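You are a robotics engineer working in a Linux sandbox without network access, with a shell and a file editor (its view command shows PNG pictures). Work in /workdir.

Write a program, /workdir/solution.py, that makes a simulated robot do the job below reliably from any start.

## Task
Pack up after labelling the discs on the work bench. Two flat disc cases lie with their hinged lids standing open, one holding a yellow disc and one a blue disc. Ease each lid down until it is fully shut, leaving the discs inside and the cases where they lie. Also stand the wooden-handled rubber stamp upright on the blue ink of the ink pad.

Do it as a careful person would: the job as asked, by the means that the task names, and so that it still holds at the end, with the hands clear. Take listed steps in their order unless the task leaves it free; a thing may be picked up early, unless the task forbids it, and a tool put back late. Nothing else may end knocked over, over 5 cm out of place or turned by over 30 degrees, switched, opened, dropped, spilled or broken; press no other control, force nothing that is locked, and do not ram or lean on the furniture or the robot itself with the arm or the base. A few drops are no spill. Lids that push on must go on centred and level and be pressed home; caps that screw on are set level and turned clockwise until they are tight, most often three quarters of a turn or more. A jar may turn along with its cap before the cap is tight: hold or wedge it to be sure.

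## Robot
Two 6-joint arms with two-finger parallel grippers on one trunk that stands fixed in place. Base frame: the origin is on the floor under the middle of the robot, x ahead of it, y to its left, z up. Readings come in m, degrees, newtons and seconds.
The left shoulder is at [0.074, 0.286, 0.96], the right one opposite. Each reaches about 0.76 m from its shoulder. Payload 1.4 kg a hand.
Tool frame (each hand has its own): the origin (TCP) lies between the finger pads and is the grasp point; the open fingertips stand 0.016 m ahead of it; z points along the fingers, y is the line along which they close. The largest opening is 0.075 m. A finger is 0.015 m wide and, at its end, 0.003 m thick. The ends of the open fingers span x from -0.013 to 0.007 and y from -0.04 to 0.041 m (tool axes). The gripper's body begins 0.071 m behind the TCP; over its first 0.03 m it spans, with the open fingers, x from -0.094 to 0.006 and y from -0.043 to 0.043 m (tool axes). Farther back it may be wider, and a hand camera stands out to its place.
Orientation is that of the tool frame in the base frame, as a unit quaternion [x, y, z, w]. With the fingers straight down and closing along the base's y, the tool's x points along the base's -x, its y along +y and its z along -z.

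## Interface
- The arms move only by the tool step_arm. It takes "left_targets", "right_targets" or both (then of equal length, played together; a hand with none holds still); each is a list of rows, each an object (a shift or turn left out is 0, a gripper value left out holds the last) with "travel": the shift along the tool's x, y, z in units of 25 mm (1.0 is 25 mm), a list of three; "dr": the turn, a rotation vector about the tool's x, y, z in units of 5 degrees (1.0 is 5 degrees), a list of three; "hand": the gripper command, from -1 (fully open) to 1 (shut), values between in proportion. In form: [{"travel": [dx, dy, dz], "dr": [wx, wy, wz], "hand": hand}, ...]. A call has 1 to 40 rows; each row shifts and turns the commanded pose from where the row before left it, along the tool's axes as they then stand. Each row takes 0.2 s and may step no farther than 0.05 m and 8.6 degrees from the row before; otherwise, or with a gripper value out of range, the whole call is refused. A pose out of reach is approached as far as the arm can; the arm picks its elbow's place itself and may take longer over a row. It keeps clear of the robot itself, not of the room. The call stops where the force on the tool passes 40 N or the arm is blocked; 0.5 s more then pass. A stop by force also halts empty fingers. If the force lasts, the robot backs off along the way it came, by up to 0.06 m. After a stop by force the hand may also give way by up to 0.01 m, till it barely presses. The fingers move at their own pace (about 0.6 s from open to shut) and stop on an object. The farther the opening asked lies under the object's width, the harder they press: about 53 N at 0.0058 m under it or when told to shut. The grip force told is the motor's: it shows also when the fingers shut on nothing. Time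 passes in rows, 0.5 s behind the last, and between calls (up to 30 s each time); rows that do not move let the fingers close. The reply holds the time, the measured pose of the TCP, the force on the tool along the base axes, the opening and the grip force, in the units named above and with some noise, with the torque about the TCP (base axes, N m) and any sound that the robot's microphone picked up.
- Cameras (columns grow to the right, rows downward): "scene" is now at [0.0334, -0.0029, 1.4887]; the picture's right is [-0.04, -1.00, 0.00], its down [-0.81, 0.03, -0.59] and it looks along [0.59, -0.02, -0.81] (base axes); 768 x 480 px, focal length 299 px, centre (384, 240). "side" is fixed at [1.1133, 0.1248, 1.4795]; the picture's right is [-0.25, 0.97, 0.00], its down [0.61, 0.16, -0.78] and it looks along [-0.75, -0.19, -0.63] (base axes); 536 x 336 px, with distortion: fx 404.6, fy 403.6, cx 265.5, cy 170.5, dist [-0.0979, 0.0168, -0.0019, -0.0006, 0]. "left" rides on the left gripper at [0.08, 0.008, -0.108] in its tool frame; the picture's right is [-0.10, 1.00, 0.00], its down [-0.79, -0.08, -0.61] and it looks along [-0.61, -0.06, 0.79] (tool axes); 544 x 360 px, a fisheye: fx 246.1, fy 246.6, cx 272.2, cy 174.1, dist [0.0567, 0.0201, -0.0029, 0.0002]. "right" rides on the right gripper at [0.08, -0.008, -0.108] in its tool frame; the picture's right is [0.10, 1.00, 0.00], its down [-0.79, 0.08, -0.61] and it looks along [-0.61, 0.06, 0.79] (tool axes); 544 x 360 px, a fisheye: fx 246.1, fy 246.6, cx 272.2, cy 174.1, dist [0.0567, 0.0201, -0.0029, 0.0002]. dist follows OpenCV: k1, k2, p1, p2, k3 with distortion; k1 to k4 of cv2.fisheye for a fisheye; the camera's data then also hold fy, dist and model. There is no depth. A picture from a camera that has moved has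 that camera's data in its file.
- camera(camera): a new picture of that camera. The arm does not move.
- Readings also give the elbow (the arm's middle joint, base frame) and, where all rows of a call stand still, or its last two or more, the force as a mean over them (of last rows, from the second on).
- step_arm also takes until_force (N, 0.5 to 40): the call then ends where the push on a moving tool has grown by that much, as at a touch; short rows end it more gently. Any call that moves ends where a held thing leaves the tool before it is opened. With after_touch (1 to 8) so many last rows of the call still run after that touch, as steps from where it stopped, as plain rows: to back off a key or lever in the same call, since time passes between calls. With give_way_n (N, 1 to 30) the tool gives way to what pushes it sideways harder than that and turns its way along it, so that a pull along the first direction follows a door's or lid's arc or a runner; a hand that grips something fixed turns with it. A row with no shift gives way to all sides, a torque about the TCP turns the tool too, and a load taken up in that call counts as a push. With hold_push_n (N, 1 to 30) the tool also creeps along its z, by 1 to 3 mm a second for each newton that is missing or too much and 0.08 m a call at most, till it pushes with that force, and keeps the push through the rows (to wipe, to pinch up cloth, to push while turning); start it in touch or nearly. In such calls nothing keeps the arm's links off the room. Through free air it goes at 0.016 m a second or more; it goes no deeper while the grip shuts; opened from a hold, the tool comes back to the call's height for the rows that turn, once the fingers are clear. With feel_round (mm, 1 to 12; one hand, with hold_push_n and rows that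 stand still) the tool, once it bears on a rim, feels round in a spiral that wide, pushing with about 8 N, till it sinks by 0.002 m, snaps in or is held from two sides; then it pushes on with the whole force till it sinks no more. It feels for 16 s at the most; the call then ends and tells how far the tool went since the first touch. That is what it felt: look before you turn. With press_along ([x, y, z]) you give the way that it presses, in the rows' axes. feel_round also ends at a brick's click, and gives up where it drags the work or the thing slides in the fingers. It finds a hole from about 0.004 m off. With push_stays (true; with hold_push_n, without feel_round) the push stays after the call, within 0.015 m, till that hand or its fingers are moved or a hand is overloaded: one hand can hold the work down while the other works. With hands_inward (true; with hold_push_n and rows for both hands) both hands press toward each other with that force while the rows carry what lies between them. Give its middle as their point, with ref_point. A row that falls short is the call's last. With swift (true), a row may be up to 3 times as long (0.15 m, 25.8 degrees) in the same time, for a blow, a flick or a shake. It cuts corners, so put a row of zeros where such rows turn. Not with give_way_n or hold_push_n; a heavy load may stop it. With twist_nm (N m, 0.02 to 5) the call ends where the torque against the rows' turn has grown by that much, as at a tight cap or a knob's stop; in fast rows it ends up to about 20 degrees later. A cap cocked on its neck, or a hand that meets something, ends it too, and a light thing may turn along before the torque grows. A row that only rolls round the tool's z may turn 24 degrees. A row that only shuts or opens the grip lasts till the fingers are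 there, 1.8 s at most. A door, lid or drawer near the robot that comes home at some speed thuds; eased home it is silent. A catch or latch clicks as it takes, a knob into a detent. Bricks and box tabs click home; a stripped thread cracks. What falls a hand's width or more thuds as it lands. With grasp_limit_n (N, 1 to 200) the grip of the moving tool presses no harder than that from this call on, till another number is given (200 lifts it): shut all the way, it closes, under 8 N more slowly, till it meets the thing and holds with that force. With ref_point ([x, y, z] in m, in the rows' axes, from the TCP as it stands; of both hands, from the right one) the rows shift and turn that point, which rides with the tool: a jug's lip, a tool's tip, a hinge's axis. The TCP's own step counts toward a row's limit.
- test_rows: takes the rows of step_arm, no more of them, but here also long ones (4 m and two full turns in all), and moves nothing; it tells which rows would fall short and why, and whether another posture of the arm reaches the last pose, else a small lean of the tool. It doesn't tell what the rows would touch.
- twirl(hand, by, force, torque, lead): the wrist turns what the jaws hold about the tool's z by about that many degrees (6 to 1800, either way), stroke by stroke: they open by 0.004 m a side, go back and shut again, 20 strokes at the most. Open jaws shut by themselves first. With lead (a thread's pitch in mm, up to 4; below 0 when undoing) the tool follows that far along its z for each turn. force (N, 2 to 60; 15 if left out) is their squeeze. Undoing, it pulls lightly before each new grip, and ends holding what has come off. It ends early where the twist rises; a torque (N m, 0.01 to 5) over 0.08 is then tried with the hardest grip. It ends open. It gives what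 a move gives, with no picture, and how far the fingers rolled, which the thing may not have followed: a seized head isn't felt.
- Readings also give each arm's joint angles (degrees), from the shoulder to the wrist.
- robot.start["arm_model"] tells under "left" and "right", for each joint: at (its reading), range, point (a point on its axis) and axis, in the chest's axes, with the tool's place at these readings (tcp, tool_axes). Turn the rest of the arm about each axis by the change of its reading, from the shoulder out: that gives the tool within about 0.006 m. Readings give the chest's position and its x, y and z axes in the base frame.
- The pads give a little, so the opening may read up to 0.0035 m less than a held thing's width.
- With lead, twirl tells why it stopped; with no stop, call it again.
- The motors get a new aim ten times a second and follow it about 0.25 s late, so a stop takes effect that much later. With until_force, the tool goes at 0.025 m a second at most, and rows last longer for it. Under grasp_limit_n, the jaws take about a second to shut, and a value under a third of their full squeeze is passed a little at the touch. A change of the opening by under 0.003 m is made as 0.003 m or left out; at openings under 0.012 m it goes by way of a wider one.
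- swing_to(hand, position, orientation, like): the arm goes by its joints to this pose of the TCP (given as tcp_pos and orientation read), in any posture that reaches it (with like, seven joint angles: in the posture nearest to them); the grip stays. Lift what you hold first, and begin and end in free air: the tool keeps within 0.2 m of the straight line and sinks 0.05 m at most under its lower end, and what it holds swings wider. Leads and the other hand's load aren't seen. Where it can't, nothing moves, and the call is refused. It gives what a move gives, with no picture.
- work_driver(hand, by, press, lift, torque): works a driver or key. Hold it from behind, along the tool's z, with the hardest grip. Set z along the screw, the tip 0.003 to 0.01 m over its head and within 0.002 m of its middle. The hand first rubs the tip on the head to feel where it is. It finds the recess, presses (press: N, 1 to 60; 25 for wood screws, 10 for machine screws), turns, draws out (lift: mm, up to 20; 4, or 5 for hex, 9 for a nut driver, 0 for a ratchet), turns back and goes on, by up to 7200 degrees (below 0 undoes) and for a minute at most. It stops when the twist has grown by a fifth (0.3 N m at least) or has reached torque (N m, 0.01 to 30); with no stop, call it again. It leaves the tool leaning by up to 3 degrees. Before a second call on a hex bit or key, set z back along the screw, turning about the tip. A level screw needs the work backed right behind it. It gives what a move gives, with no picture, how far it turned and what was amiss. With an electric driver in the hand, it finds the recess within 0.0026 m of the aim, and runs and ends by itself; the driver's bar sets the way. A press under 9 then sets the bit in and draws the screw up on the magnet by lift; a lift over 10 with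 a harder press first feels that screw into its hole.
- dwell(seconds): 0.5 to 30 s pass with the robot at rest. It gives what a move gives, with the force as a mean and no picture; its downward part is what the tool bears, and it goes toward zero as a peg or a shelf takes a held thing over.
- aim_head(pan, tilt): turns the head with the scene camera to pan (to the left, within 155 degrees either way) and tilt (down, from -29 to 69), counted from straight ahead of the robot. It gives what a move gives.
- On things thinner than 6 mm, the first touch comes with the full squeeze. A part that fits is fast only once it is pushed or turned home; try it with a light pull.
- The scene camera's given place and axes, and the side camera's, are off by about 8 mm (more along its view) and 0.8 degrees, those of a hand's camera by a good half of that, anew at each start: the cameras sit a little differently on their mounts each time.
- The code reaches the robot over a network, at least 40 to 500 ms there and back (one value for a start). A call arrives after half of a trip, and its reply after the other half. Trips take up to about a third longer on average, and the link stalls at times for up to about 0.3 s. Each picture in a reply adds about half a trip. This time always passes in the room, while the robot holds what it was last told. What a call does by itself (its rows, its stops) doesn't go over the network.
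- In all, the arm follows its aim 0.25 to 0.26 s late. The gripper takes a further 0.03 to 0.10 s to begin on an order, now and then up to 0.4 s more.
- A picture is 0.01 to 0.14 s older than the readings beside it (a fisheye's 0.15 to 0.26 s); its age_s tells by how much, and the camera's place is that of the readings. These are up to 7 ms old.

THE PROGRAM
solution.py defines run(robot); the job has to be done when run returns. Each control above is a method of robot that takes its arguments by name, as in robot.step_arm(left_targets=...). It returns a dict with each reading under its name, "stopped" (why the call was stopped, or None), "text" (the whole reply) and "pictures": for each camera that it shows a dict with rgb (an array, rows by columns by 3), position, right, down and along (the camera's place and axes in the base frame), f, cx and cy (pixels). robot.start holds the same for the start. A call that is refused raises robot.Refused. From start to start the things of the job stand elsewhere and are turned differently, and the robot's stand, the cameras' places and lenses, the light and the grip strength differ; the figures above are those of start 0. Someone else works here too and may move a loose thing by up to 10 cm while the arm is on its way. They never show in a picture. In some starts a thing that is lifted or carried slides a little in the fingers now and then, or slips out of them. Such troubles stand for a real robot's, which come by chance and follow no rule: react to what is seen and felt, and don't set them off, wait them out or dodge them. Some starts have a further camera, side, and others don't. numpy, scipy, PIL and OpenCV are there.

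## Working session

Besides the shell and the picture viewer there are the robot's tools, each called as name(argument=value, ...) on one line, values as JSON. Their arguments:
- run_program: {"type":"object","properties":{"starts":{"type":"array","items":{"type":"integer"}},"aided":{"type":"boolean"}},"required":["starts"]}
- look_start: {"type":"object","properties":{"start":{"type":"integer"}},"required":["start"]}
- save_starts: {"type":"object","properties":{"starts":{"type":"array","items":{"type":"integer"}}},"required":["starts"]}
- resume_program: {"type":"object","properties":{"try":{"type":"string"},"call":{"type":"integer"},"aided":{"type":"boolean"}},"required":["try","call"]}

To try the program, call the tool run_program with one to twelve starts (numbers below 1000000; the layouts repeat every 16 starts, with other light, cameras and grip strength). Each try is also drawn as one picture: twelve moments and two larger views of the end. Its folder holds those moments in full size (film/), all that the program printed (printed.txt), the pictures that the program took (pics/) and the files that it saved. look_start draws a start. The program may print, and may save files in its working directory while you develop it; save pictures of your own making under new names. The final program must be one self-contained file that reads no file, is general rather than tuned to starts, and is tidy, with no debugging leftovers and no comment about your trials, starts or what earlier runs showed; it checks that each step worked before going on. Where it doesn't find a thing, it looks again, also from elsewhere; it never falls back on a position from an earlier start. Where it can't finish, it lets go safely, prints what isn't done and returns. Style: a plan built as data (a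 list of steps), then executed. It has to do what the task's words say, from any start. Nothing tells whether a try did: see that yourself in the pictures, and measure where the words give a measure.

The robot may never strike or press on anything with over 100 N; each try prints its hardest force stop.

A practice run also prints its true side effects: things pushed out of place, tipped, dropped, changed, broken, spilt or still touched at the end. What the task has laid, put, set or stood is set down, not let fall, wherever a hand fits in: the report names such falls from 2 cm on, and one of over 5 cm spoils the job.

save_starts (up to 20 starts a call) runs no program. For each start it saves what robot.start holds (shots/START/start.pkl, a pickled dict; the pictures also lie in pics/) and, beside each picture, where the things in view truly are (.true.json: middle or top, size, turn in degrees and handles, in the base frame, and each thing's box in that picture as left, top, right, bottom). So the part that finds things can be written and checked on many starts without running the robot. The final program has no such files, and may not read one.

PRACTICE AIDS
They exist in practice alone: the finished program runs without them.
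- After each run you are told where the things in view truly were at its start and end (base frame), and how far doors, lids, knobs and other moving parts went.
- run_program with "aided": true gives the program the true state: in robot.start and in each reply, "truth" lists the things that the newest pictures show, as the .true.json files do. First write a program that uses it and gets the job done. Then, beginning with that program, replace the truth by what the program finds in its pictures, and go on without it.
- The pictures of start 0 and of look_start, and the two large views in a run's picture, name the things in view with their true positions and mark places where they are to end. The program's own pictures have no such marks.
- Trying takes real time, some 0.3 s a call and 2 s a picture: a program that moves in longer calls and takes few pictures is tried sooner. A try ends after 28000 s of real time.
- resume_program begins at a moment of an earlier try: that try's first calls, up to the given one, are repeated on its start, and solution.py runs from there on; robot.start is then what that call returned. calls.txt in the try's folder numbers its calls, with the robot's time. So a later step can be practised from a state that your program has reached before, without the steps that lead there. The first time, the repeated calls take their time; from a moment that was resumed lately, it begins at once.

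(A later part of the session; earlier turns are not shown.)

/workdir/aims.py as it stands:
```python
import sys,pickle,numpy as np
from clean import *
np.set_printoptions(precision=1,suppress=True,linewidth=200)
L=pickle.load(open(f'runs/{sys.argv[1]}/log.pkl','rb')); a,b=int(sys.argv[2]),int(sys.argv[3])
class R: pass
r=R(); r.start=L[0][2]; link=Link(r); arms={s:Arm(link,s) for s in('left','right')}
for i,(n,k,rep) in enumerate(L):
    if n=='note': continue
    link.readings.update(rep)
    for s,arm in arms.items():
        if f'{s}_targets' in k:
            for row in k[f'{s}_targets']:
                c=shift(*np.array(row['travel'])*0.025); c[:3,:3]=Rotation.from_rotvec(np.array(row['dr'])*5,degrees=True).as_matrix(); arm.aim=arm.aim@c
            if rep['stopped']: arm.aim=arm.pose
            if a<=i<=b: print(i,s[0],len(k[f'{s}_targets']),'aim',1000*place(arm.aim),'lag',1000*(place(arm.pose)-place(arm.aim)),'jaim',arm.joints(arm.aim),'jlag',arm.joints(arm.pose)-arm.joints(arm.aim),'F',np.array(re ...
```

```bash
cd /workdir && python3 aims.py 034_start252 140 205; ls runs | tail -20
```

```text
142 r 5 aim [440.2  23.6 780.9] lag [-1.   3.7  7.1] jaim [ 55.1  60.3  72.1  45.  -32.9 -94.8] jlag [ 0.3 -1.1  0.2  0.1  0.3  0.1] F [ 0.1 -0.6  2.4]
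143 r 2 aim [439.6  22.9 779. ] lag [-0.3  4.   7.6] jaim [ 55.1  60.3  72.5  44.6 -32.9 -94.8] jlag [ 0.2 -1.   0.   0.2  0.3 -0.1] F [ 0.  -0.5  0.9]
146 r 4 aim [439.6  22.9 779. ] lag [-0.7  2.7  4.1] jaim [ 55.1  60.3  72.5  44.6 -32.9 -94.8] jlag [ 0.2 -0.6 -0.   0.1  0.2  0.3] F [-1.7 -2.7  1.4]
147 r 7 aim [439.6  22.9 822.9] lag [-2.2 -0.3 -7.2] jaim [ 55.1  54.9  72.1  49.8 -32.7 -94.8] jlag [ 0.2  0.8  0.2 -0.4  0.1  0.1] F [ 2.7  5.1 -2.1]
148 r 3 aim [441.1  25.9 834.3] lag [ -4.1  -3.9 -10.6] jaim [ 55.2  54.6  69.9  52.3 -32.7 -94.7] jlag [ 0.1  0.5  1.6 -0.9  0.1 -0.2] F [ 1.1  2.1 -2.7]
149 r 2 aim [443.   29.5 837.7] lag [-2.8 -2.5 -5.7] jaim [ 55.2  55.3  67.7  53.8 -32.7 -94.6] jlag [ 0.1 -0.1  1.4 -0.9  0.1 -0.1] F [-0.1 -0.9 -1.5]
150 r 2 aim [441.7  28.1 832.8] lag [-1.3 -1.1 -2. ] jaim [ 55.3  55.3  69.   52.6 -32.7 -94.6] jlag [ 0.   0.   0.3  0.   0.1 -0.1] F [-1.3 -1.3 -0.1]
153 r 40 aim [461.7  32.3 879.1] lag [-18.6  -0.8 -33.4] jaim [ 52.1  56.9  52.4  77.2 -49.2 153.7] jlag [   2.9   -1.1   11.7  -14.3   15.8 -271.2] F [-5.8 -9.7  0.9]
154 r 22 aim [469.6  29.2 869.8] lag [-42.8  12.5 -25.2] jaim [ 50.8  53.7  59.9  54.5 -54.   76.6] jlag [   7.1   11.2  -11.2   25.5   18.  -194.6] F [-3.1 -7.4  0. ]
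157 r 40 aim [451.6  26.8 872.7] lag [-23.9  30.9 -30.5] jaim [  54.5   62.3   47.    83.4  -38.5 -132.7] jlag [  2.5   0.1   3.5 -28.2  -3.2 127.7] F [ 3.2  6.6 -1.1]
158 r 40 aim [515.3  -2.5 890.7] lag [-120.5   26.7  -94.8] jaim [ 44.4  53.3  56.1  54.8 -52.9  81.8] jlag [  15.9    7.2   13.3    7.7   17.8 -186.4] F [1.  3.3 0. ]
159 r 5 aim [521.7  -6.  886.9] lag [-121.6   26.4  -89.8] jaim [ 43.5  53.3  56.9  49.7 -51.4  66.2] jlag [  16.6    6.9   14.2   13.    12.5 -181.1] F [0.2 3.5 1.4]
162 r 40 aim [449.   48.1 760.7] lag [-47.7 -27.9  38.1] jaim [ 55.2  77.   41.9  54.2 -37.6 -34.5] jlag [  4.7 -16.4  28.   10.3  -1.3 -82.3] F [-1.2  0.3  1.6]
163 r 9 aim [434.4  59.  735.4] lag [-34.1 -38.1  63.9] jaim [ 57.8  85.1  32.3  62.1 -36.  -52.1] jlag [  2.2 -24.5  37.6   2.8  -2.9 -65.2] F [ 1.9  3.5 -1.9]
166 r 40 aim [483.2 -47.3 803.9] lag [-82.8  67.7  -4.4] jaim [  45.5   53.1   81.3   50.3  -47.7 -175.7] jlag [ 14.5   7.8 -12.1  15.4   8.7  58.4] F [-0.5 -1.5  0.5]
167 r 8 aim [491.8 -65.9 815.9] lag [-92.7  87.2 -16.2] jaim [ 42.3  47.8  87.1  43.7 -50.8 157.1] jlag [  17.9   13.4  -18.4   22.8   11.8 -274.4] F [-1.  -4.1  1. ]
170 r 40 aim [518.8  13.6 759.7] lag [-121.     7.8   40.9] jaim [ 45.5  71.6  50.8  36.6 -46.9  27.3] jlag [  15.    -9.2   15.6   32.8    7.5 -144.8] F [-1.7 -7.8  1.9]
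171 r 8 aim [523.5  27.5 749.9] lag [-130.    -5.3   51.8] jaim [ 46.5  82.5  31.4  46.2 -44.    8.3] jlag [  14.6  -19.1   33.5   25.8    4.1 -125.6] F [-0.7 -4.9  1.7]
174 r 40 aim [499.2 -26.6 721.8] lag [-119.4   58.2   82.2] jaim [ 46.9  76.9  54.4  50.5 -36.4 -96.1] jlag [ 17.4  -5.   -2.1  37.1  -8.1 -20.7] F [0.2 0.8 1.2]
175 r 6 aim [496.2 -33.4 718.3] lag [-116.5   65.    85.6] jaim [  46.7   75.4   58.9   50.1  -37.9 -109.3] jlag [17.6 -3.7 -6.5 37.3 -6.6 -7.6] F [ 0.  -3.9  1.2]
178 r 2 aim [496.2 -33.4 715.3] lag [-116.7   64.9   88.4] jaim [  46.7   75.9   58.7   49.9  -37.9 -109.3] jlag [17.6 -4.2 -6.1 37.5 -6.6 -7.5] F [1.2 2.8 2.5]
179 r 2 aim [496.2 -33.4 712.3] lag [-118.2   61.9   88. ] jaim [  46.7   76.3   58.5   49.7  -37.9 -109.3] jlag [17.7 -4.6 -4.6 37.2 -7.1 -7.4] F [1.8 5.2 1.5]
180 r 2 aim [496.2 -33.4 709.3] lag [-118.4   61.1   90.2] jaim [  46.7   76.8   58.2   49.5  -37.9 -109.3] jlag [17.7 -5.3 -3.7 36.9 -7.2 -7.4] F [2.1 4.2 0.4]
181 r 2 aim [496.2 -33.4 706.3] lag [-119.6   58.8   90.4] jaim [  46.7   77.3   57.9   49.2  -37.9 -109.3] jlag [17.7 -5.9 -2.3 36.5 -7.2 -7.3] F [1.6 5.2 0.7]
182 r 2 aim [496.2 -33.4 703.3] lag [-119.7   57.2   92. ] jaim [  46.7   77.8   57.7   49.   -37.9 -109.3] jlag [17.7 -6.7 -1.  35.9 -7.4 -7.4] F [0.9 5.2 1.6]
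183 r 2 aim [496.2 -33.4 700.3] lag [-120.2   56.    93.3] jaim [  46.7   78.3   57.4   48.8  -37.9 -109.3] jlag [17.7 -7.2 -0.2 35.8 -7.4 -7.1] F [2.2 4.2 2.1]
184 r 2 aim [496.2 -33.4 697.3] lag [-120.3   54.7   94.9] jaim [  46.7   78.8   57.1   48.6  -37.9 -109.3] jlag [17.6 -7.9  0.8 35.4 -7.5 -7.2] F [1.8 5.8 4. ]
185 r 2 aim [496.2 -33.4 694.3] lag [-120.5   54.7   97.6] jaim [  46.7   79.3   56.7   48.4  -37.9 -109.3] jlag [17.6 -9.   2.2 34.5 -7.4 -7.5] F [2.1 5.7 3.5]
186 r 2 aim [496.2 -33.4 691.3] lag [-120.6   54.9  100.5] jaim [  46.7   79.8   56.4   48.3  -37.9 -109.3] jlag [17.7 -9.8  3.2 34.  -7.5 -7.6] F [2.3 6.3 5.2]
187 r 4 aim [496.2 -33.4 691.3] lag [-119.5   45.   114.5] jaim [  46.7   79.8   56.4   48.3  -37.9 -109.3] jlag [ 17.  -11.1   3.3  38.2  -8.   -8.9] F [2.8 2.  9.7]
188 r 22 aim [339.6  56.6 871.1] lag [ 23.7 -32.8 -64.5] jaim [  70.1   75.3   31.9  112.6  -42.  -111.2] jlag [ -4.   -5.1  25.1 -23.3  -3.5  -5.9] F [-0.1 -7.5  4.8]
189 r 40 aim [ 260.3 -394.4 1000.2] lag [  64.3  342.9 -169.2] jaim [-11.9  -5.6 106.6  78.1  -8.3 -38.3] jlag [ 78.2  52.5 -10.9  -7.2 -34.9 -79.3] F [ 2.5  4.  -1.1]
190 r 12 aim [ 240. -450. 1020.] lag [ 105.6  433.7 -194.3] jaim [-39.3  -8.9 102.8  74.5   2.9 -14. ] jlag [103.5  74.  -40.5  13.2 -39.4 -65.6] F [-2.7 -5.1  1.2]
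199 l 21 aim [425.6  14.2 890.6] lag [-21.6  12.9   8.4] jaim [-38.   42.8  65.2  62.1 -11.3  47.9] jlag [-0.  -1.6  0.8  5.3 -0.8 -0.8] F [-3.7  2.8  2.3]
200 l 3 aim [443.6   1.3 882.1] lag [-35.7  18.4   7.7] jaim [-37.9  49.6  55.2  65.3 -11.3  48. ] jlag [-0.4 -1.6  1.4  8.2 -1.3 -1.2] F [-9.8  4.3  3. ]
203 l 2 aim [453.4  -3.4 884.1] lag [-51.8  20.7   3.2] jaim [-37.6  53.1  48.3  68.2 -10.9  45.8] jlag [-0.9 -0.6  1.  11.5 -2.6 -1.9] F [-8.1  1.8  2.4]
204 l 2 aim [453.4  -3.4 881.1] lag [-52.3  20.7   6.2] jaim [-37.6  53.1  49.   67.5 -10.9  45.8] jlag [-0.9 -0.3 -0.1 12.6 -2.7 -1.8] F [-9.1  2.9  3.6]
205 l 2 aim [453.4  -3.4 878.1] lag [-52.4  20.5   9.1] jaim [-37.6  53.1  49.8  66.8 -10.9  45.8] jlag [-0.9 -0.3 -0.8 13.3 -2.7 -1.8] F [-3.4  0.4  7. ]
032_start96
032_start98
033_start240
033_start241
033_start242
033_start243
033_start244
033_start245
033_start246
033_start247
034_start244
034_start248
034_start249
034_start250
034_start251
034_start252
034_start253
034_start254
034_start255
034_start260
```

```bash
cd /workdir && grep -n -v "step_arm" runs/034_start252/rep.txt | sed -n '60,140p' | cut -c1-220; cat src/x_log.py src/x_drop.py
```

```text
61:  324 #165 search_near 0.54 (460 9 788 h-94 l83) plain d [ 0.4 -0.1 -0.3] TRUE [0.396, 0.018, 0.791] tilt 88 [0.2s]
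62:  324 #165 look  gap 0.0300 kit [-2.6 -0.   4.2] pose (460 10 788 h-94 l83) [0.2s]
63:  326 #169 search_near 0.55 (458 10 788 h-94 l83) plain d [-0.1  0.4 -0. ] TRUE [0.395, 0.018, 0.792] tilt 87 [0.2s]
64:  326 #169 look  gap 0.0300 kit [-2.8 -0.3  4.1] pose (458 11 788 h-93 l83) [0.3s]
65:  330 #173 search_near 0.58 (453 12 790 h-92 l83) plain d [0.2 0.6 0.2] TRUE [0.39, 0.018, 0.794] tilt 87 [0.2s]
66:  330 #173 look  gap 0.0300 kit [-2.5 -0.6  3.8] pose (453 12 790 h-91 l83) [0.3s]
67:  338 #177 search_near 0.63 (439 27 796 h-85 l84) plain d [-0.6  1.1  1.5] TRUE [0.376, 0.026, 0.796] tilt 87 [0.2s]
68:  338 #177 look  gap 0.0300 kit [-2.3 -0.1  2.9] pose (439 25 794 h-86 l83) [0.2s]
69:  349 #186 touch_down True [ 3. 19.] lag [-120.6   54.9  100.5] [0.0s]
70:  356 #191 find_ink (700 19 774 h-150 l0)  [0.7s]
71:  356 #191 find_stamp_on_ink None  [0.4s]
72:  356 #192 find_ink (699 20 774 h-151 l0)  [0.6s]
73:  356 #192   stamp_matches 0.80 (427 2 775 h100 l90) next 0.60
74:  356 #192 find_stamp None  [9.4s]
75:  356 #193   stamp_matches 0.74 (201 47 760 h90 l0) next 0.72
76:  356 #193 find_stamp None  [9.0s]
77:  379 #195   stamp_matches 0.83 (426 3 760 h107 l0) next 0.72
78:  379 #195 find_stamp None  [8.0s]
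79:  389 #197   stamp_matches 0.72 (203 34 760 h90 l0) next 0.68
80:  389 #197 find_stamp None  [8.5s]
81:  389 #198   stamp_matches 1.31 (433 13 775 h-87 l90) next 0.91
82:  389 #198 find_stamp (433 13 775 h-87 l90)  [8.0s]
83:  389 #198 plan_stamp_move left cost 29.6 BLOCK tilt -180 -> (440 18 775 h-60 l90)  [10.2s]
84:  423 #202 search_near 0.54 (443 14 776 h-84 l90) plain d [10.  -0.4  1.4] TRUE [0.382, 0.004, 0.776] tilt 89 [0.4s]
85:  423 #202 plan_stamp_move left cost 31.1 BLOCK tilt -180 -> (440 18 775 h-60 l90)  [9.2s]
86:  434 #203 take_stamp SETBACK the hand has met something on its way to the stamp
87:  451 #217 touch_down True [10. 60.] lag [-52.7  19.   35.7] [0.0s]
88:  456 #221 find_ink None  [0.8s]
89:  459 #223 find_ink None  [0.8s]
90:  462 #225 find_ink None  [0.7s]
91:  464 #227 find_ink None  [0.7s]
92:  464 #228 find_ink None  [0.8s]
93:  468 #230 find_ink None  [0.9s]
94:  471 #232 find_ink None  [0.9s]
95:  471 #233 find_ink (685 35 774 h-150 l0)  [0.7s]
96:  471 #233   stamp_matches 0.48 (424 136 760 h79 l0) next 0.48
97:  471 #233 find_stamp None  [9.6s]
98:  484 #235   stamp_matches 0.77 (200 1 760 h89 l0) next 0.61
99:  484 #235 find_stamp None  [8.1s]
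100:  494 #237   stamp_matches 0.88 (417 -11 760 h103 l0) next 0.78
101:  494 #237 find_stamp None  [7.8s]
102:  504 #239   stamp_matches 0.70 (203 54 760 h89 l0) next 0.61
103:  504 #239 find_stamp None  [8.3s]
104:  504 #240   stamp_matches 1.47 (446 10 775 h-97 l90) next 0.76
105:  504 #240 find_stamp (446 10 775 h-97 l90)  [8.1s]
106:  504 #240 plan_stamp_move right cost 27.6 BLOCK tilt -180 -> (440 -17 775 h-120 l90)  [9.8s]
108:  536 #244 find_ink None  [0.8s]
109:  538 #246 find_ink None  [0.8s]
110:  541 #248 find_ink None  [0.8s]
111:  544 #250 find_ink None  [0.9s]
112:  544 #251 find_ink None  [0.8s]
113:  548 #253 find_ink None  [0.8s]
114:  550 #255 find_ink None  [0.8s]
115:  550 #256 find_ink (685 35 774 h-150 l0)  [0.7s]
116:  550 #256   stamp_matches 0.85 (337 95 760 h159 l0) next 0.64
117:  550 #256 find_stamp None  [10.0s]
118:  564 #258   stamp_matches 0.94 (339 94 760 h159 l0) next 0.67
119:  564 #258 find_stamp (339 94 760 h159 l0)  [8.4s]
120:  564 #258 plan_stamp_move left cost 0.5 tilt 60 -> (685 35 774 h-150 l0)  [0.3s]
121:  587 #264 find_ink (699 19 774 h-151 l0)  [0.8s]
122:  587 #264 find_stamp_on_ink None  [0.5s]
123:  587 #265 find_ink (699 19 774 h-151 l0)  [0.8s]
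124:  587 #265   stamp_matches 1.46 (458 -2 775 h-100 l90) next 0.57
125:  587 #265 find_stamp (458 -2 775 h-100 l90)  [9.3s]
126:  587 #265 plan_stamp_move right cost 29.7 BLOCK tilt -180 -> (440 -17 775 h-120 l90)  [8.9s]
127:  616 #270 search_near 0.56 (451 0 776 h-96 l89) plain d [-7.4 -0.4  1.4] TRUE [0.39, 0.011, 0.776] tilt 89 [0.4s]
128:  616 #270 plan_stamp_move right cost 29.7 BLOCK tilt -180 -> (440 -17 775 h-120 l90)  [8.6s]
129:  627 #273 search_near 0.54 (451 -0 777 h-96 l90) plain d [-0.2 -1.2  1.6] TRUE [0.39, 0.011, 0.776] tilt 89 [0.2s]
130:  631 #277 search_near 0.57 (451 3 773 h-95 l88) plain d [ 0.4  2.  -1.9] TRUE [0.39, 0.011, 0.776] tilt 89 [0.2s]
131:  636 #283 search_near 0.58 (452 4 775 h-95 l88) plain d [0.2 0.7 2.6] TRUE [0.39, 0.011, 0.776] tilt 89 [0.2s]
132:  638 #286 search_near 0.58 (452 3 775 h-95 l88) plain d [-0.5 -0.8  1.3] TRUE [0.39, 0.011, 0.776] tilt 89 [0.2s]
133:  641 #287 take_stamp (453 4 775 h-95 l90) droop [0. 0. 0.] gap 0.0162 kit [23.6 52.4 12.9] [0.9s]
134:  645 #291 search_near 0.63 (454 3 829 h-95 l88) plain d [ 0.  -1.7  2.9] TRUE [0.391, 0.013, 0.829] tilt 89 [0.2s]
135:  645 #291 look  gap 0.0162 kit [23.9 52.4 10.5] pose (454 4 828 h-96 l88) [0.2s]
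136:  649 #294 search_near 0.59 (425 -28 825 h-120 l89) plain d [ 0.1 -0.8  0.9] TRUE [0.37, 0.008, 0.824] tilt 89 [0.2s]
137:  649 #294 look  gap 0.0162 kit [24.  51.9  9.8] pose (425 -28 825 h-120 l89) [0.2s]
138:  654 #299 search_near 0.60 (433 -16 821 h-121 l90) plain d [-0.4 -0.4  0.3] TRUE [0.38, 0.02, 0.82] tilt 90 [0.2s]
139:  654 #299 look  gap 0.0162 kit [24.3 52.   9.5] pose (433 -16 821 h-120 l90) [0.2s]
140:  675 #317 touch_down True [25.9 63.9] lag [ 3.7  0.8 12.1] [0.0s]
141:  685 #321 find_ink (699 20 774 h-151 l0)  [0.7s]
142:  685 #321 find_stamp_on_ink None  [0.4s]

# ==== development wrapper (not part of the solution)
import pickle as _pickle, time as _time
np.set_printoptions(precision=1,suppress=True,linewidth=200)
_OUT=open('rep.txt','w'); _REC=None
class _Rec:
    def __init__(s, robot):
        s._r=robot; s.start=robot.start; s.Refused=robot.Refused; s.log=[('start',{},robot.start)]; s.T={}; s.t=0; s.rd=dict(robot.start); s._see(robot.start)
    def _see(s,r):
        s.t=r.get('time_s',s.t); s.rd.update(r)
        for t in r.get('truth',[]) or []:
            s.T[t['name']+('/top' if 'top' in t else '')]=t
    def __getattr__(s,n):
        f=getattr(s._r,n)
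        def g(**k):
            r=f(**k); s.log.append((n,k,r)); s._see(r)
            if r.get('stopped') or r.get('heard'): _say('  !!',n,r.get('stopped'),r.get('heard'))
            return r
        return g
def lean(pose): return math.degrees(math.acos(np.clip(pose[2, 2], -1.0, 1.0)))
def _say(*a): print('%5.0f #%d'%(_REC.t,len(_REC.log)-1),*a,file=_OUT,flush=True)
def _P(p):
    if p is None: return 'None'
    if isinstance(p,Picture): return ''
    if isinstance(p,Match): return '%.2f %s'%(p.score,_P(p.pose))
    if isinstance(p,Transfer): return '%s cost %.1f %stilt %.0f -> %s'%(p.arm.side,p.cost,'BLOCK ' if p.grasp[2,3]<0.03 else '',math.degrees(math.atan2(-p.grasp[2,0],-p.grasp[2,2])),_P(p.target))
    if isinstance(p,np.ndarray) and p.shape==(4,4): return '(%.0f %.0f %.0f h%.0f l%.0f)'%(*1000*place(p),heading(p),lean(p))
    return str(p)
def _wrap(name,extra=None,owner=None):
    f=getattr(owner,name) if owner else globals()[name]
    def g(*a,**k):
        t=_time.process_time()
        try: r=f(*a,**k)
        except Setback as e: _say(name,'SETBACK',e); raise
        _say(name,_P(r),extra(r,*a,**k) if extra else '','[%.1fs]'%(_time.process_time()-t))
        return r
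    if owner: setattr(owner,name,g)
    else: globals()[name]=g
def _near(r,pic,model,exp,*a,**k):
    _REC.log.append(('note',dict(tag='fit',model=model.cue,pose=r.pose,score=r.score,expected=exp,eye=pic.eye,axes=pic.axes),{}))
    t=_REC.T.get('rubber stamp')
    return '%s d %s'%(model.cue,1000*(place(r.pose@shift(*model.middle))-place(exp@shift(*model.middle))))+(' TRUE %s tilt %s'%(t['handles'][0],t['tilt']) if t and model.cue=='plain' else '')
_wrap('find_ink'); _wrap('find_stamp'); _wrap('find_stamp_on_ink'); _wrap('plan_stamp_move'); _wrap('search_near',_near); _wrap('retarget')
_sm=stamp_matches
def stamp_matches(p):
    r=_sm(p); _say('  stamp_matches',_P(r[0]) if r else None,'next %.2f'%max([m.score for m in r if apart(m.pose,r[0].pose)>0.06],default=0)); return r
_wrap('take_stamp',lambda r,arm,*a:'droop %s gap %.4f kit %s'%(arm.droop,arm.gap,1000*knob_of(np.linalg.inv(arm.pose)@r)))
_wrap('look',lambda r,l:'gap %.4f kit %s pose %s'%(l.arm.gap,1000*knob_of(l.in_tool),_P(l.pose)),Load)
_wrap('touch_down',lambda r,a,*x,**k:'%s lag %s'%(np.array(x)*1000,1000*(place(a.pose)-place(a.aim))),Arm)
_run=run
def run(robot):
    global _REC
    _REC=_Rec(robot)
    try: _run(_REC)
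    finally: _pickle.dump(_REC.log,open('log.pkl','wb'))

# ==== development: let the stamp go on the way, to practise the recovery
_deliver=deliver; _DROPS=[1]
def deliver(job,load,target,ink,to_hand,patience=3):
    if not _DROPS[0]: return _deliver(job,load,target,ink,to_hand,patience)
    _DROPS[0]-=1
    rng=np.random.default_rng(int(abs(job.link.robot.start['left_tcp_pos'][0]*1e4)+abs(job.link.robot.start['right_tcp_pos'][1]*1e6)))
    path=shift(z=load.sag)@carry_path(load.pose,to_hand@target,0.008,3.0)
    path=path[:max(1,int(len(path)*rng.uniform(0,0.95)))]
    load.arm.reach(path@load.grasp,tolerance=0.008)
    ang=rng.choice([-1,1])*rng.uniform(22,30); ax=load.pose[:3,0]
    opts=[shift(z=0.012)@spun(knob_of(load.pose),ax*a)@load.arm.aim for a in (ang,-ang)]
    t=max(opts,key=lambda t:min(load.arm.slack(t),15)+min(clearance(t,hand(0.075),job.obstacles(ink)),0.03)*1000)
    load.arm.move([t],step=0.01,swing=5.0)
    load.arm.follow([load.arm.aim]*4,opening=FULL_OPENING)
    _say('DROPPED',_P(load.pose))
    raise Setback('dropped for practice')
```

```bash
cd /workdir && cat src/b_vision.py
```

```text
# ---------------------------------------------------------------- pictures

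BINS = 24      # directions that edges are sorted into
UNSEEN = 0.25  # evidence for an edge that is hidden or outside the picture


def ramp(value, low, high):
    return np.clip((value - low) / (high - low), 0.0, 1.0)


def woodiness(rgb):
    """From 0 to 1: how much each colour is the beige of wood, neither grey nor full yellow."""
    red, green, blue = np.moveaxis(np.log(rgb + 8), -1, 0)
    return (ramp(red - blue, 0.1, 0.25) * ramp(red - green, 0.02, 0.08)
            * ramp(green - blue, 0.05, 0.12) * ramp(blue - green, -0.9, -0.7))


def balanced(rgb):
    """A wide view rid of the colour cast that the room's grey things show."""
    logs = np.log(cv2.GaussianBlur(rgb, (0, 0), 1.5)[::4, ::4].reshape(-1, 3) + 8)
    hues = (logs - logs[:, 1:2])[(logs.mean(1) > 4.3) & (logs.max(1) < 5.55)]
    cast = np.zeros(3, np.float32)
    for _ in range(3):
        cast = np.median(np.r_[hues[np.abs(hues - cast).max(1) < 0.15], [cast]], 0)
    return rgb * np.exp(-cast)


class Picture:
    """A picture with its lens, and maps of the evidence for edges of each kind and direction."""

    def __init__(self, data):
        self.fisheye = data.get("model") == "fisheye"
        self.rgb = np.asarray(data["rgb"], np.float32)
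        if not self.fisheye:
            self.rgb = balanced(self.rgb)
        self.height, self.width = self.rgb.shape[:2]
        self.eye = np.array(data["position"], float)
        self.axes = np.array([data["right"], data["down"], data["along"]], float)
        self.focal = np.array([data["f"], data.get("fy", data["f"])], float)
        self.centre = np.array([data["cx"], data["cy"]], float)
        dist = np.r_[data.get("dist", []), np.zeros(5)]
        self.dist = dist[:4] if self.fisheye else dist[[0, 1, 4]]
        self.maps, self.changed = {}, None

    def compare(self, earlier):
        """Mark the patches that differ from an earlier picture of the same view."""
        now, before = (np.log(cv2.GaussianBlur(picture.rgb, (0, 0), 1.0) + 20) for picture in (self, earlier))
        differs = np.abs(now - before - np.median(now - before, (0, 1))).max(-1) > 0.08
        self.changed = cv2.dilate(cv2.erode(np.float32(differs), np.ones((5, 5))), np.ones((11, 11)))

    def shift_camera(self, change):
        self.eye, self.axes = carry(change, self.eye[None])[0], self.axes @ change[:3, :3].T

    def radius(self, angle):
        """Distance from the picture's centre, in focal lengths, of a ray this far off axis."""
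        r = angle if self.fisheye else np.tan(np.minimum(angle, 1.2))
        return r * (1 + sum(k * r ** (2 * i + 2) for i, k in enumerate(self.dist)))

    def project(self, points):
        local = (points - self.eye) @ self.axes.T
        off = np.maximum(np.hypot(local[..., 0], local[..., 1]), 1e-9)
        scale = self.radius(np.arctan2(off, local[..., 2])) / off
        return self.centre + self.focal * local[..., :2] * scale[..., None]

    def ray(self, pixel):
        flat = (np.asarray(pixel, float) - self.centre) / self.focal
        off = max(np.linalg.norm(flat), 1e-9)
        angles = np.linspace(0, 1.5 if self.fisheye else 1.1, 600)
        angle = np.interp(off, np.maximum.accumulate(self.radius(angles)), angles)
        return np.r_[flat / off * math.sin(angle), math.cos(angle)] @ self.axes

    def shows(self, points, border=0):
        pixels = self.project(points)
        return ((pixels >= border) & (pixels <= (self.width - 1 - border, self.height - 1 - border))).all(-1)

    def colours(self, points):
        u, v = np.clip(np.rint(self.project(points)), 0, (self.width - 1, self.height - 1)).astype(int).T
        return self.rgb[v, u]

    def evidence(self, cue):
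        """For each outward direction, how much each pixel looks like an edge of this kind."""
        if cue not in self.maps:
            smooth = cv2.GaussianBlur(self.rgb, (0, 0), 0.8)
            red, green, blue = np.moveaxis(smooth, -1, 0)
            inside = None
            if cue == "ink":
                layers = 5 * np.sqrt(np.maximum(blue - np.maximum(red, green), 0) + 25)[..., None]
                inside = ramp((blue - np.maximum(red, green)) / (blue + 25), 0.05, 0.15)
            elif cue in ("bright", "dark"):
                layers = (3 if cue == "bright" else -3) * np.sqrt(smooth.max(-1, keepdims=True) + 10)
            else:
                layers = 20 * np.log(smooth + 20)
            if cue in ("wood", "changed"):
                inside = woodiness(smooth) if cue == "wood" else self.changed
            self.maps[cue] = edge_maps(layers, inside, signed=cue in ("ink", "bright", "dark"))
        return self.maps[cue]

    def blank(self, cue, points):
        """Take the evidence for this kind of edge as unknown on and around the points' hull."""
        mask = np.zeros((self.height, self.width), np.uint8)
        cv2.fillConvexPoly(mask, cv2.convexHull(np.rint(self.project(points)).astype(np.int32)), 1)
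        self.evidence(cue)[:, cv2.dilate(mask, np.ones((9, 9), np.uint8)) > 0] = UNSEEN


def edge_maps(layers, inside, signed):
    """Edge strength by direction, levelled to the local contrast and gated by the inner colour."""
    height, width = layers.shape[:2]
    dx, dy = (cv2.Sobel(layers, cv2.CV_32F, *order, scale=1 / 8).reshape(layers.shape) for order in ((1, 0), (0, 1)))
    xx, xy, yy = (dx * dx).mean(-1), (dx * dy).mean(-1), (dy * dy).mean(-1)
    contrast = np.sqrt(cv2.GaussianBlur(xx + yy, (0, 0), 1.6) + 0.5) * 1.35
    maps = np.empty((BINS, height, width), np.float32)
    for k in range(BINS):
        c, s = math.cos(2 * math.pi * k / BINS), math.sin(2 * math.pi * k / BINS)
        across = np.sqrt(np.maximum(c * c * xx + 2 * c * s * xy + s * s * yy, 0))
        along = np.sqrt(np.maximum(s * s * xx - 2 * c * s * xy + c * c * yy, 0))
        if signed:
            across = -(c * dx + s * dy)[..., 0]
        maps[k] = np.clip((across - 0.8 * along) / contrast, 0, None)
        if inside is not None:
            maps[k] *= cv2.warpAffine(inside, np.float32([[1, 0, 2 * c], [0, 1, 2 * s]]), (width, height))
    return maps


# ---------------------------------------------------------------- outlines of the things

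# Samples along edges in a thing's own frame: each with its outward normal across the line of
# sight and the length that it stands for.
Outline = namedtuple("Outline", "points normals lengths")
Model = namedtuple("Model", "outline cue middle")


def joined(*outlines):
    return Outline(*(np.concatenate(part) for part in zip(*outlines)))


def kept(outline, keep):
    return Outline(*(part[keep] for part in outline))


def lines(starts, ends, middle, eye, spacing):
    """Outline of straight edges whose outer side faces away from the middle."""
    counts = np.ceil(np.linalg.norm(ends - starts, axis=1) / spacing).astype(int)
    edge = np.repeat(np.arange(len(counts)), counts)
    pieces = ((ends - starts) / counts[:, None])[edge]
    points = starts[edge] + (np.arange(len(edge)) - (np.cumsum(counts) - counts)[edge] + 0.5)[:, None] * pieces
    sight = points - eye
    normals = np.cross(pieces, sight / np.linalg.norm(sight, axis=1, keepdims=True))
    lengths = np.linalg.norm(normals, axis=1) + 1e-9
    outward = np.sign(np.sum(normals * (points - middle), 1))
    return Outline(points, normals * (outward / lengths)[:, None], lengths)


def loop(corners, eye, spacing):
    corners = np.asarray(corners, float)
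    return lines(corners, np.roll(corners, -1, 0), corners.mean(0), eye, spacing)


def rectangle(x, y, z):
    return np.array([(x[0], y[0], z), (x[1], y[0], z), (x[1], y[1], z), (x[0], y[1], z)], float)


def prism(plan, low, high, eye, spacing):
    """Silhouette and level creases of an upright prism on a convex, anticlockwise plan."""
    under, over = (np.c_[plan, np.full(len(plan), z)] for z in (low, high))
    run = np.roll(plan, -1, 0) - plan
    facing = run[:, 1] * (eye[0] - plan[:, 0]) - run[:, 0] * (eye[1] - plan[:, 1]) > 0
    grazing = 0.12 * np.linalg.norm(eye)
    lower, upper = facing | (eye[2] < low - grazing), facing | (eye[2] > high + grazing)
    posts = facing != np.roll(facing, 1)
    return lines(np.r_[under[lower], over[upper], under[posts]],
                 np.r_[np.roll(under, -1, 0)[lower], np.roll(over, -1, 0)[upper], over[posts]],
                 (under + over).mean(0) / 2, eye, spacing)


def behind_box(points, eye, low, high):
    sight = eye - points
    sight[sight == 0] = 1e-9
    near, far = (np.asarray(low) - points) / sight, (np.asarray(high) - points) / sight
    return np.maximum(np.minimum(near, far).max(1), 0) < np.minimum(np.maximum(near, far).min(1), 1)


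HANDLE_Z = np.array([0.015, 0.0205, 0.026, 0.0315, 0.036, 0.040, 0.044, 0.048, 0.052, 0.056, KNOB_Z])
HANDLE_R = np.array([0.0086, 0.0082, 0.0078, 0.0073, 0.0073, 0.0081, 0.0092, 0.0106, 0.0124, 0.0141, 0.0156])
BLOCK_PLAN = np.array([(0.031, 0.013), (0.029, 0.015), (-0.029, 0.015), (-0.031, 0.013),
                       (-0.031, -0.013), (-0.029, -0.015), (0.029, -0.015), (0.031, -0.013)])


def stamp_outline(eye, with_sole=False):
    """The block and the sole as prisms, the handle as the envelope of balls along its axis."""
    spacing = max(0.002, np.linalg.norm(eye) / 250)
    centres = np.outer(HANDLE_Z, (0, 0, 1))
    sight = centres[-1] - eye
    first = np.cross(sight, (0, 1e-6, 1))
    second = np.cross(first, sight)
    first, second = first / np.linalg.norm(first), second / np.linalg.norm(second)
    spokes = circle(int(2 * np.pi * HANDLE_R[-1] / spacing))[:, :2] @ (first, second)
    knob = Outline(centres[-1] + HANDLE_R[-1] * spokes, spokes, np.full(len(spokes), spacing))
    slope = np.clip(np.gradient(HANDLE_R, HANDLE_Z) / max(second[2], 1e-3), -0.9, 0.9)[:, None]
    flanks = [centres + HANDLE_R[:, None] * (side * np.sqrt(1 - slope ** 2) * first - slope * second)
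              for side in (-1, 1)]
    parts = [lines(flank[:-1], flank[1:], centres[5], eye, spacing) for flank in flanks]
    if with_sole:
        sole = prism(rectangle(*np.outer(SOLE_HALF, (-1, 1)), 0)[:, :2], 0.0, BLOCK_Z[0], eye, spacing)
        parts.append(kept(sole, sole.points[:, 2] < BLOCK_Z[0] - 0.0001))
    outline = joined(knob, *parts, prism(BLOCK_PLAN, *BLOCK_Z, eye, spacing))
    rays = outline.points - eye
    rays /= np.linalg.norm(rays, axis=1, keepdims=True)
    misses = np.linalg.norm(np.cross(rays[:, None], centres - eye), axis=-1)
    covered = (misses < HANDLE_R - 0.0007).any(1) & ((outline.points[:, 2] > BLOCK_Z[1]) | (eye[2] > BLOCK_Z[1]))
    core = np.c_[np.outer((-1, 1), np.subtract(BLOCK_HALF, 0.002)), (0.001, BLOCK_Z[1] - 0.001)]
    return kept(outline, ~covered & ~behind_box(outline.points, eye, *core))


def ink_outline(eye):
    x, y = INK_HALF
    return loop(rectangle((-x, x), (-y, y), 0), eye, max(0.003, np.linalg.norm(eye) / 200))


def disc_outline(eye):
    return loop(circle(60) * DISC_RADIUS + (0, 0, DISC_Z), eye, 1.0)


def open_case_outline(eye):
    """Tray and disc, as far as the standing lid leaves them in sight, and the lid."""
    (x0, y0, _), (x1, y1, _) = CASE_BOX
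    spacing = max(0.004, np.linalg.norm(eye) / 150)
    lid = shift(0, HINGE_Y, HINGE_Z) @ turn("x", LID_OPEN)
    flat = joined(prism(rectangle((x0, x1), (y0, y1), 0)[:, :2], 0.0, 0.008, eye, spacing), disc_outline(eye))
    from_lid = np.linalg.inv(lid)
    hidden = behind_box(carry(from_lid, flat.points), carry(from_lid, eye[None])[0],
                        (x0, 0.004, -0.001), (x1, LID_LENGTH, 0.001))
    return joined(kept(flat, ~hidden), loop(carry(lid, rectangle((-0.06, 0.06), (0.005, 0.125), 0)), eye, spacing))


# The silhouette of a finger in the tool frame, y counted outward from its pad.
FINGER = np.array([(-0.0374, 0.0, -0.03), (-0.0071, 0.0, 0.014), (0.0062, 0.0005, 0.016),
                   (0.007, 0.0024, 0.014), (0.007, 0.0071, -0.012), (0.007, 0.0146, -0.03)])


def fingers_outline(eye, gap):
    fingers = [(FINGER + (0, gap / 2, 0)) * (1, side, 1) for side in (-1, 1)]
    return joined(*(lines(finger[:-1], finger[1:], finger.mean(0), eye, 0.002) for finger in fingers))


STAMP = Model(stamp_outline, "wood", STAMP_MIDDLE)
CLOSE_STAMP = Model(stamp_outline, "plain", (0.0, 0.0, KNOB_Z))  # shade and glare falsify its colour
LYING_STAMP = Model(partial(stamp_outline, with_sole=True), "plain", STAMP_MIDDLE)
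INK = Model(ink_outline, "ink", (0.0, 0.0, 0.0))
DISC = Model(disc_outline, "bright", (0.0, 0.0, DISC_Z))
OPEN_CASE = Model(open_case_outline, "plain", (0.0, -0.04, 0.03))


# ---------------------------------------------------------------- fitting outlines to pictures

Match = namedtuple("Match", "score pose")


def ranked(matches):
    return sorted(matches, key=lambda match: -match.score)


def trace(picture, model, pose):
    """The outline at a pose: base-frame points, pixels, pixel normals, direction bins, weights."""
    outline = model.outline(carry(np.linalg.inv(pose), picture.eye[None])[0])
    points = carry(pose, outline.points)
    pixels = picture.project(points)
    normals = picture.project(points + 1e-4 * outline.normals @ pose[:3, :3].T) - pixels
    normals /= np.linalg.norm(normals, axis=1, keepdims=True) + 1e-12
    bins = np.rint(np.arctan2(normals[:, 1], normals[:, 0]) * BINS / (2 * np.pi)).astype(int) % BINS
    return points, pixels, normals, bins, outline.lengths / outline.lengths.sum()


def slide(picture, model, seeds, reach, on_bench, slop=1, count=4):
    """The best matches among the seed poses, each slid over the picture by up to reach metres."""
    kernel, pad = np.ones((2 * slop + 1,) * 2, np.uint8), 160
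    maps = np.array([np.pad(cv2.blur(cv2.dilate(layer, kernel), (3, 3)), pad, constant_values=UNSEEN)
                     for layer in picture.evidence(model.cue)])
    matches = []
    for seed in seeds:
        middle = place(seed @ shift(*model.middle))
        distance = np.linalg.norm(middle - picture.eye)
        span = int(min(pad // 2, reach * picture.focal[0] / distance + 1))
        if not picture.shows(middle, -span):
            continue
        _, pixels, _, bins, weights = trace(picture, model, seed)
        scores = np.zeros((2 * span + 1, 2 * span + 1), np.float32)
        corners = np.rint(pixels).astype(int) + pad - span
        usable = ((corners >= 0) & (corners + 2 * span < maps.shape[:0:-1])).all(1)
        for (u, v), k, weight in zip(corners[usable], bins[usable], weights[usable].astype(np.float32)):
            scores += weight * maps[k, v:v + 2 * span + 1, u:u + 2 * span + 1]
        v, u = np.unravel_index(scores.argmax(), scores.shape)
        ray = picture.ray(picture.project(middle) + (u - span, v - span))
        if on_bench:
            distance = (middle[2] - picture.eye[2]) / min(ray[2], -0.05)
        matches.append(Match(float(scores[v, u]), shift(*(picture.eye + distance * ray - middle)) @ seed))
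    return ranked(matches)[:count]


def refine(picture, model, pose, prior, freedom, levels=(1.5, 0.6, 0.25)):
    """Polish a match by random search on the edge evidence across its outline.

    freedom holds how far the pose may be from the prior one: three shifts and three turns.
    """
    rng = np.random.default_rng(0)
    maps = picture.evidence(model.cue)
    freedom = np.r_[freedom[:3], np.radians(freedom[3:])] + 1e-7
    offsets = np.arange(-12, 12.01, 0.25)
    for softness in levels:
        middle = place(pose @ shift(*model.middle))
        points, pixels, normals, bins, weights = trace(picture, model, pose)
        u, v = np.moveaxis(pixels[:, None] + offsets[:, None] * normals[:, None], -1, 0)
        rows = np.clip(v, 0, picture.height - 1) + bins[:, None] * picture.height
        profiles = cv2.remap(maps.reshape(-1, picture.width), u.astype(np.float32), rows.astype(np.float32),
                             cv2.INTER_LINEAR)
        profiles[(u < 0) | (u > picture.width - 1) | (v < 0) | (v > picture.height - 1)] = UNSEEN
        profiles = cv2.GaussianBlur(profiles, (33, 1), softness * 4)
        motions = [np.broadcast_to(axis, points.shape) for axis in np.eye(3)]
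        motions += [np.cross(axis, points - middle) for axis in np.eye(3)]
        rates = np.array([np.sum((picture.project(points + 1e-4 * motion) - pixels) * normals, 1) * 1e4
                          for motion in motions])
        astray = np.r_[middle - place(prior @ shift(*model.middle)),
                       Rotation.from_matrix(pose[:3, :3] @ prior[:3, :3].T).as_rotvec()]
        best = np.zeros(6)
        spread = np.linalg.inv((rates * weights) @ rates.T / (1.2 * softness) ** 2 + np.diag(freedom ** -2.0))
        for _ in range(7):
            trials = best + rng.standard_normal((400, 6)) @ np.linalg.cholesky(spread).T
            trials[0] = best
            columns = np.clip(np.rint((trials @ rates + 12) * 4).astype(int), 0, len(offsets) - 1)
            scores = profiles[np.arange(len(points)), columns] @ weights
            order = np.argsort(0.004 * (((trials + astray) / freedom) ** 2).sum(1) - scores)
            best, score = trials[order[0]], float(scores[order[0]])
            spread = 0.3 * spread + 0.7 * np.cov(trials[order[:40]].T)
        pose = shift(*best[:3]) @ spun(middle, np.degrees(best[3:])) @ pose
    return Match(score, pose)


def search_level(picture, model, seeds, reach, count, finer=None):
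    """Matches near the seed poses for a thing that keeps their height and lean."""
    return ranked(refine(picture, finer or model, match.pose, match.pose, (0.05, 0.05, 0.0, 0.0, 0.0, 30.0))
                  for match in slide(picture, model, seeds, reach, True, count=count))


def search_bench(picture, model, attitudes, cell, count, finer=None):
    """Matches anywhere in the work area for a thing resting in one of these attitudes."""
    (x0, x1), (y0, y1) = WORK_AREA
    seeds = [shift(x, y, BENCH_Z) @ attitude for x in np.arange(x0 + cell / 2, x1, cell)
             for y in np.arange(y0 + cell / 2, y1, cell) for attitude in attitudes]
    return search_level(picture, model, seeds, 0.55 * cell, count, finer)


def search_near(picture, model, expected, reach, turns=(0,), axis=(0, 0, 1), tilt=4.0):
    """The best match, free in all six ways, around where a hand camera should see the thing.

    The thing is also tried turned by each of the turns about the axis. The best match is the one
    that explains most edges with least turning.
    """
    def merit(match):
        length = model.outline(carry(np.linalg.inv(match.pose), picture.eye[None])[0]).lengths.sum()
        return length * (match.score - UNSEEN - 0.002 * np.linalg.norm(twist_to(expected, match.pose)))

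    middle = place(expected @ shift(*model.middle))
    sight = (middle - picture.eye) / np.linalg.norm(middle - picture.eye)
    seeds = [shift(*depth * sight) @ spun(middle, np.multiply(axis, angle)) @ expected
             for depth in np.linspace(-reach, reach, 1 + 2 * round(reach / 0.012)) for angle in turns]
    poses = [expected] + [match.pose for match in slide(picture, model, seeds, reach, False, slop=2, count=6)]
    freedom = np.r_[(reach,) * 3, (tilt, tilt, 6.0) + np.abs(axis) * max(turns)]
    matches = [refine(picture, model, pose, expected, freedom, (2.5, 1.4, 0.6, 0.25)) for pose in poses]
    return max(matches + [refine(picture, model, expected, expected, np.r_[(reach,) * 3, 1.5, 1.5, 1.5])], key=merit)


def search_fingers(picture, tool, gap):
    """Where a hand's camera sees its own fingers."""
    model = Model(partial(fingers_outline, gap=gap), "dark", (0.0, 0.0, 0.0))
    sight = (place(tool) - picture.eye) / np.linalg.norm(place(tool) - picture.eye)
    seeds = [shift(*depth * sight) @ tool for depth in np.linspace(-0.018, 0.018, 13)]
    return ranked(refine(picture, model, match.pose, tool, (0.008, 0.008, 0.008, 0.5, 0.5, 0.5))
                  for match in slide(picture, model, seeds, 0.012, False, count=3))[0]


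# ---------------------------------------------------------------- finding the things from afar

def stamp_distance(points):
    """Signed distance from the stamp to points in its frame."""
    beyond = np.abs(points - (0, 0, BLOCK_Z[1] / 2)) - (*BLOCK_HALF, BLOCK_Z[1] / 2)
    block = np.linalg.norm(np.maximum(beyond, 0), axis=-1) + np.minimum(beyond.max(-1), 0)
    radius = np.linalg.norm(points[..., :2], axis=-1, keepdims=True)
    return np.minimum(block, (np.hypot(radius, points[..., 2:] - HANDLE_Z) - HANDLE_R).min(-1))


def shading_likeness(picture, pose):
    """Correlation of the picture with the shades that light from above gives the stamp, and how
    wooden it looks. Its trim may have other colours: the sole is red, and one side bears a label."""
    size, inverse = 31, np.linalg.inv(pose)
    sight = place(pose @ shift(*STAMP_MIDDLE)) - picture.eye
    frame = np.linalg.svd(sight[None])[2][1:]
    rays = sight + np.stack(np.meshgrid(*[np.linspace(-0.05, 0.05, size)] * 2), -1).reshape(-1, 2) @ frame
    rays /= np.linalg.norm(rays, axis=1, keepdims=True)
    floor = (lowest(pose) - picture.eye[2]) / np.minimum(rays[:, 2:], -0.05)
    depth = np.full_like(floor, np.linalg.norm(sight) - 0.06)
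    for _ in range(16):
        depth = np.minimum(depth + stamp_distance(carry(inverse, picture.eye + depth * rays))[:, None], floor)
    points = picture.eye + depth * rays
    sky = 0.7 * (circle(6) + (0, 0, 1))
    light = sum(np.clip(stamp_distance(carry(inverse, points[:, None] + step * sky)) / step, -0.3, 0.7).mean(1)
                for step in (0.01, 0.03))
    local, colours = carry(inverse, points), picture.colours(points)
    distance, wood, shades = stamp_distance(local), woodiness(colours), np.log(colours.sum(1) + 20)
    trim = (distance < 0.001) & ((local[:, 2] < BLOCK_Z[0] + 0.001) | (local[:, 2] < BLOCK_Z[1] - 0.0005)
                                 & (np.abs(local[:, 1]) > BLOCK_HALF[1] - 0.002))
    body = (distance < 0.001) & ~trim
    if not body.any():
        return 0.0, 0.0
    bare = cv2.erode(np.where(body | trim, 1.0, wood).reshape(size, size), np.ones((5, 5))).ravel()
    spread = np.cov(light, np.clip(shades - np.median(shades[body]), -0.5, 0.5),
                    aweights=np.select([body, trim], [1.0, wood], bare * (distance < 0.04)) + 1e-6)
    return spread[0, 1] / math.sqrt(spread[0, 0] * spread[1, 1] + 1e-12), wood[body].mean()


def as_stamp(picture, match, model=STAMP):
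    """The match scored anew: wood on wood shows faint edges, so its shading counts as well,
    and so does having edges on all sides."""
    _, pixels, _, bins, weights = trace(picture, model, match.pose)
    u, v = np.clip(np.rint(pixels), 0, (picture.width - 1, picture.height - 1)).astype(int).T
    edges, sectors = picture.evidence(model.cue)[bins, v, u], bins * 6 // BINS
    by_sector = np.bincount(sectors, edges * weights, 6) / (np.bincount(sectors, weights, 6) + 1e-9)
    likeness, wooden = shading_likeness(picture, match.pose)
    return Match((2 * match.score + likeness + np.sort(by_sector)[:3].mean() - 0.45) * wooden, match.pose)


def stamp_matches(picture):
    """Candidates for the stamp. If it may have fallen, all its resting attitudes are tried, and fitted
    whatever their colour. It seldom comes to lie on the short end of its block."""
    spins = turn("z", np.arange(0.0, 360.0, 12.0))
    matches = [as_stamp(picture, match) for match in search_bench(picture, STAMP, spins[:15], 0.1, 30)]
    if picture.changed is not None or max((match.score for match in matches), default=0.0) < 1.15:
        rough, doubt = (STAMP, 0.12) if picture.changed is None else (LYING_STAMP._replace(cue="changed"), 0.0)
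        for attitudes, handicap in ((spins[:15], 0.0), (spins @ LYING[0], doubt), (spins @ LYING[1], doubt + 0.15)):
            for match in search_bench(picture, rough, resting(attitudes, (0, 0, 0)), 0.1, 14, LYING_STAMP):
                matches.append(Match(as_stamp(picture, match, LYING_STAMP).score - handicap, match.pose))
    return ranked(matches)


def find_stamp(picture, things=()):
    """The stamp on the bench or, nearer along the line of sight, on one of the flat things."""
    stamp = next((match.pose for match in stamp_matches(picture) if match.score > 0.89), None)
    for pose, box in things if stamp is not None else ():
        middle, top = place(stamp @ shift(*STAMP_MIDDLE)), pose[2, 3] + box[1][2]
        sight = picture.eye - middle
        spot = np.r_[middle[:2] + sight[:2] * (top - BENCH_Z) / sight[2], top]
        if top < BENCH_Z + 0.02 and distance_to(spot, [(pose, box)]) < 0.001:
            return resting(stamp, spot)
    return stamp


def find_ink(picture, least=0.42):
    attitudes = shift(z=INK_Z) @ turn("z", np.arange(0.0, 180.0, 8.0))
    for match in search_bench(picture, INK, attitudes, 0.12, 8):
        red, green, blue = picture.colours(carry(match.pose, circle(24) * (0.045, 0.025, 0))).T
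        if match.score > least and np.mean(blue > 1.5 * np.maximum(red, green)) > 0.3:
            return max(match.pose @ turn("z", (0.0, 180.0)), key=lambda ink: woodiness(
                picture.colours(carry(ink, circle(24) * (0.04, 0.022, 0) + (0, 0.075, -INK_Z)))).mean())
    return None


def find_open_case(picture, colour):
    """The case whose disc of that colour lies open to view."""
    for disc in search_bench(picture, DISC, [np.eye(4)], 0.08, 12):
        red, _, blue = np.median(picture.colours(carry(disc.pose, circle(24) * 0.045)), 0)
        if disc.score > 0.55 and colour == ("yellow" if red > blue else "blue"):
            seeds = disc.pose @ turn("z", np.arange(0.0, 360.0, 6.0))
            return search_level(picture, OPEN_CASE, seeds, 0.003, 5)[0].pose
    return None


def find_stamp_on_ink(picture, ink):
    """The pose of a stamp that stands on or by the ink, in the ink's frame.

    From afar the ink's outline shows a little lower than the sole that stands on it.
    """
    seeds = ink @ shift(z=0.003) @ turn("z", np.arange(0.0, 180.0, 10.0))
    matches = ranked(as_stamp(picture, match, CLOSE_STAMP)
                     for match in search_level(picture, STAMP, seeds, 0.04, 8, CLOSE_STAMP))
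    return next((np.linalg.inv(ink) @ match.pose for match in matches if match.score > 0.8), None)
```

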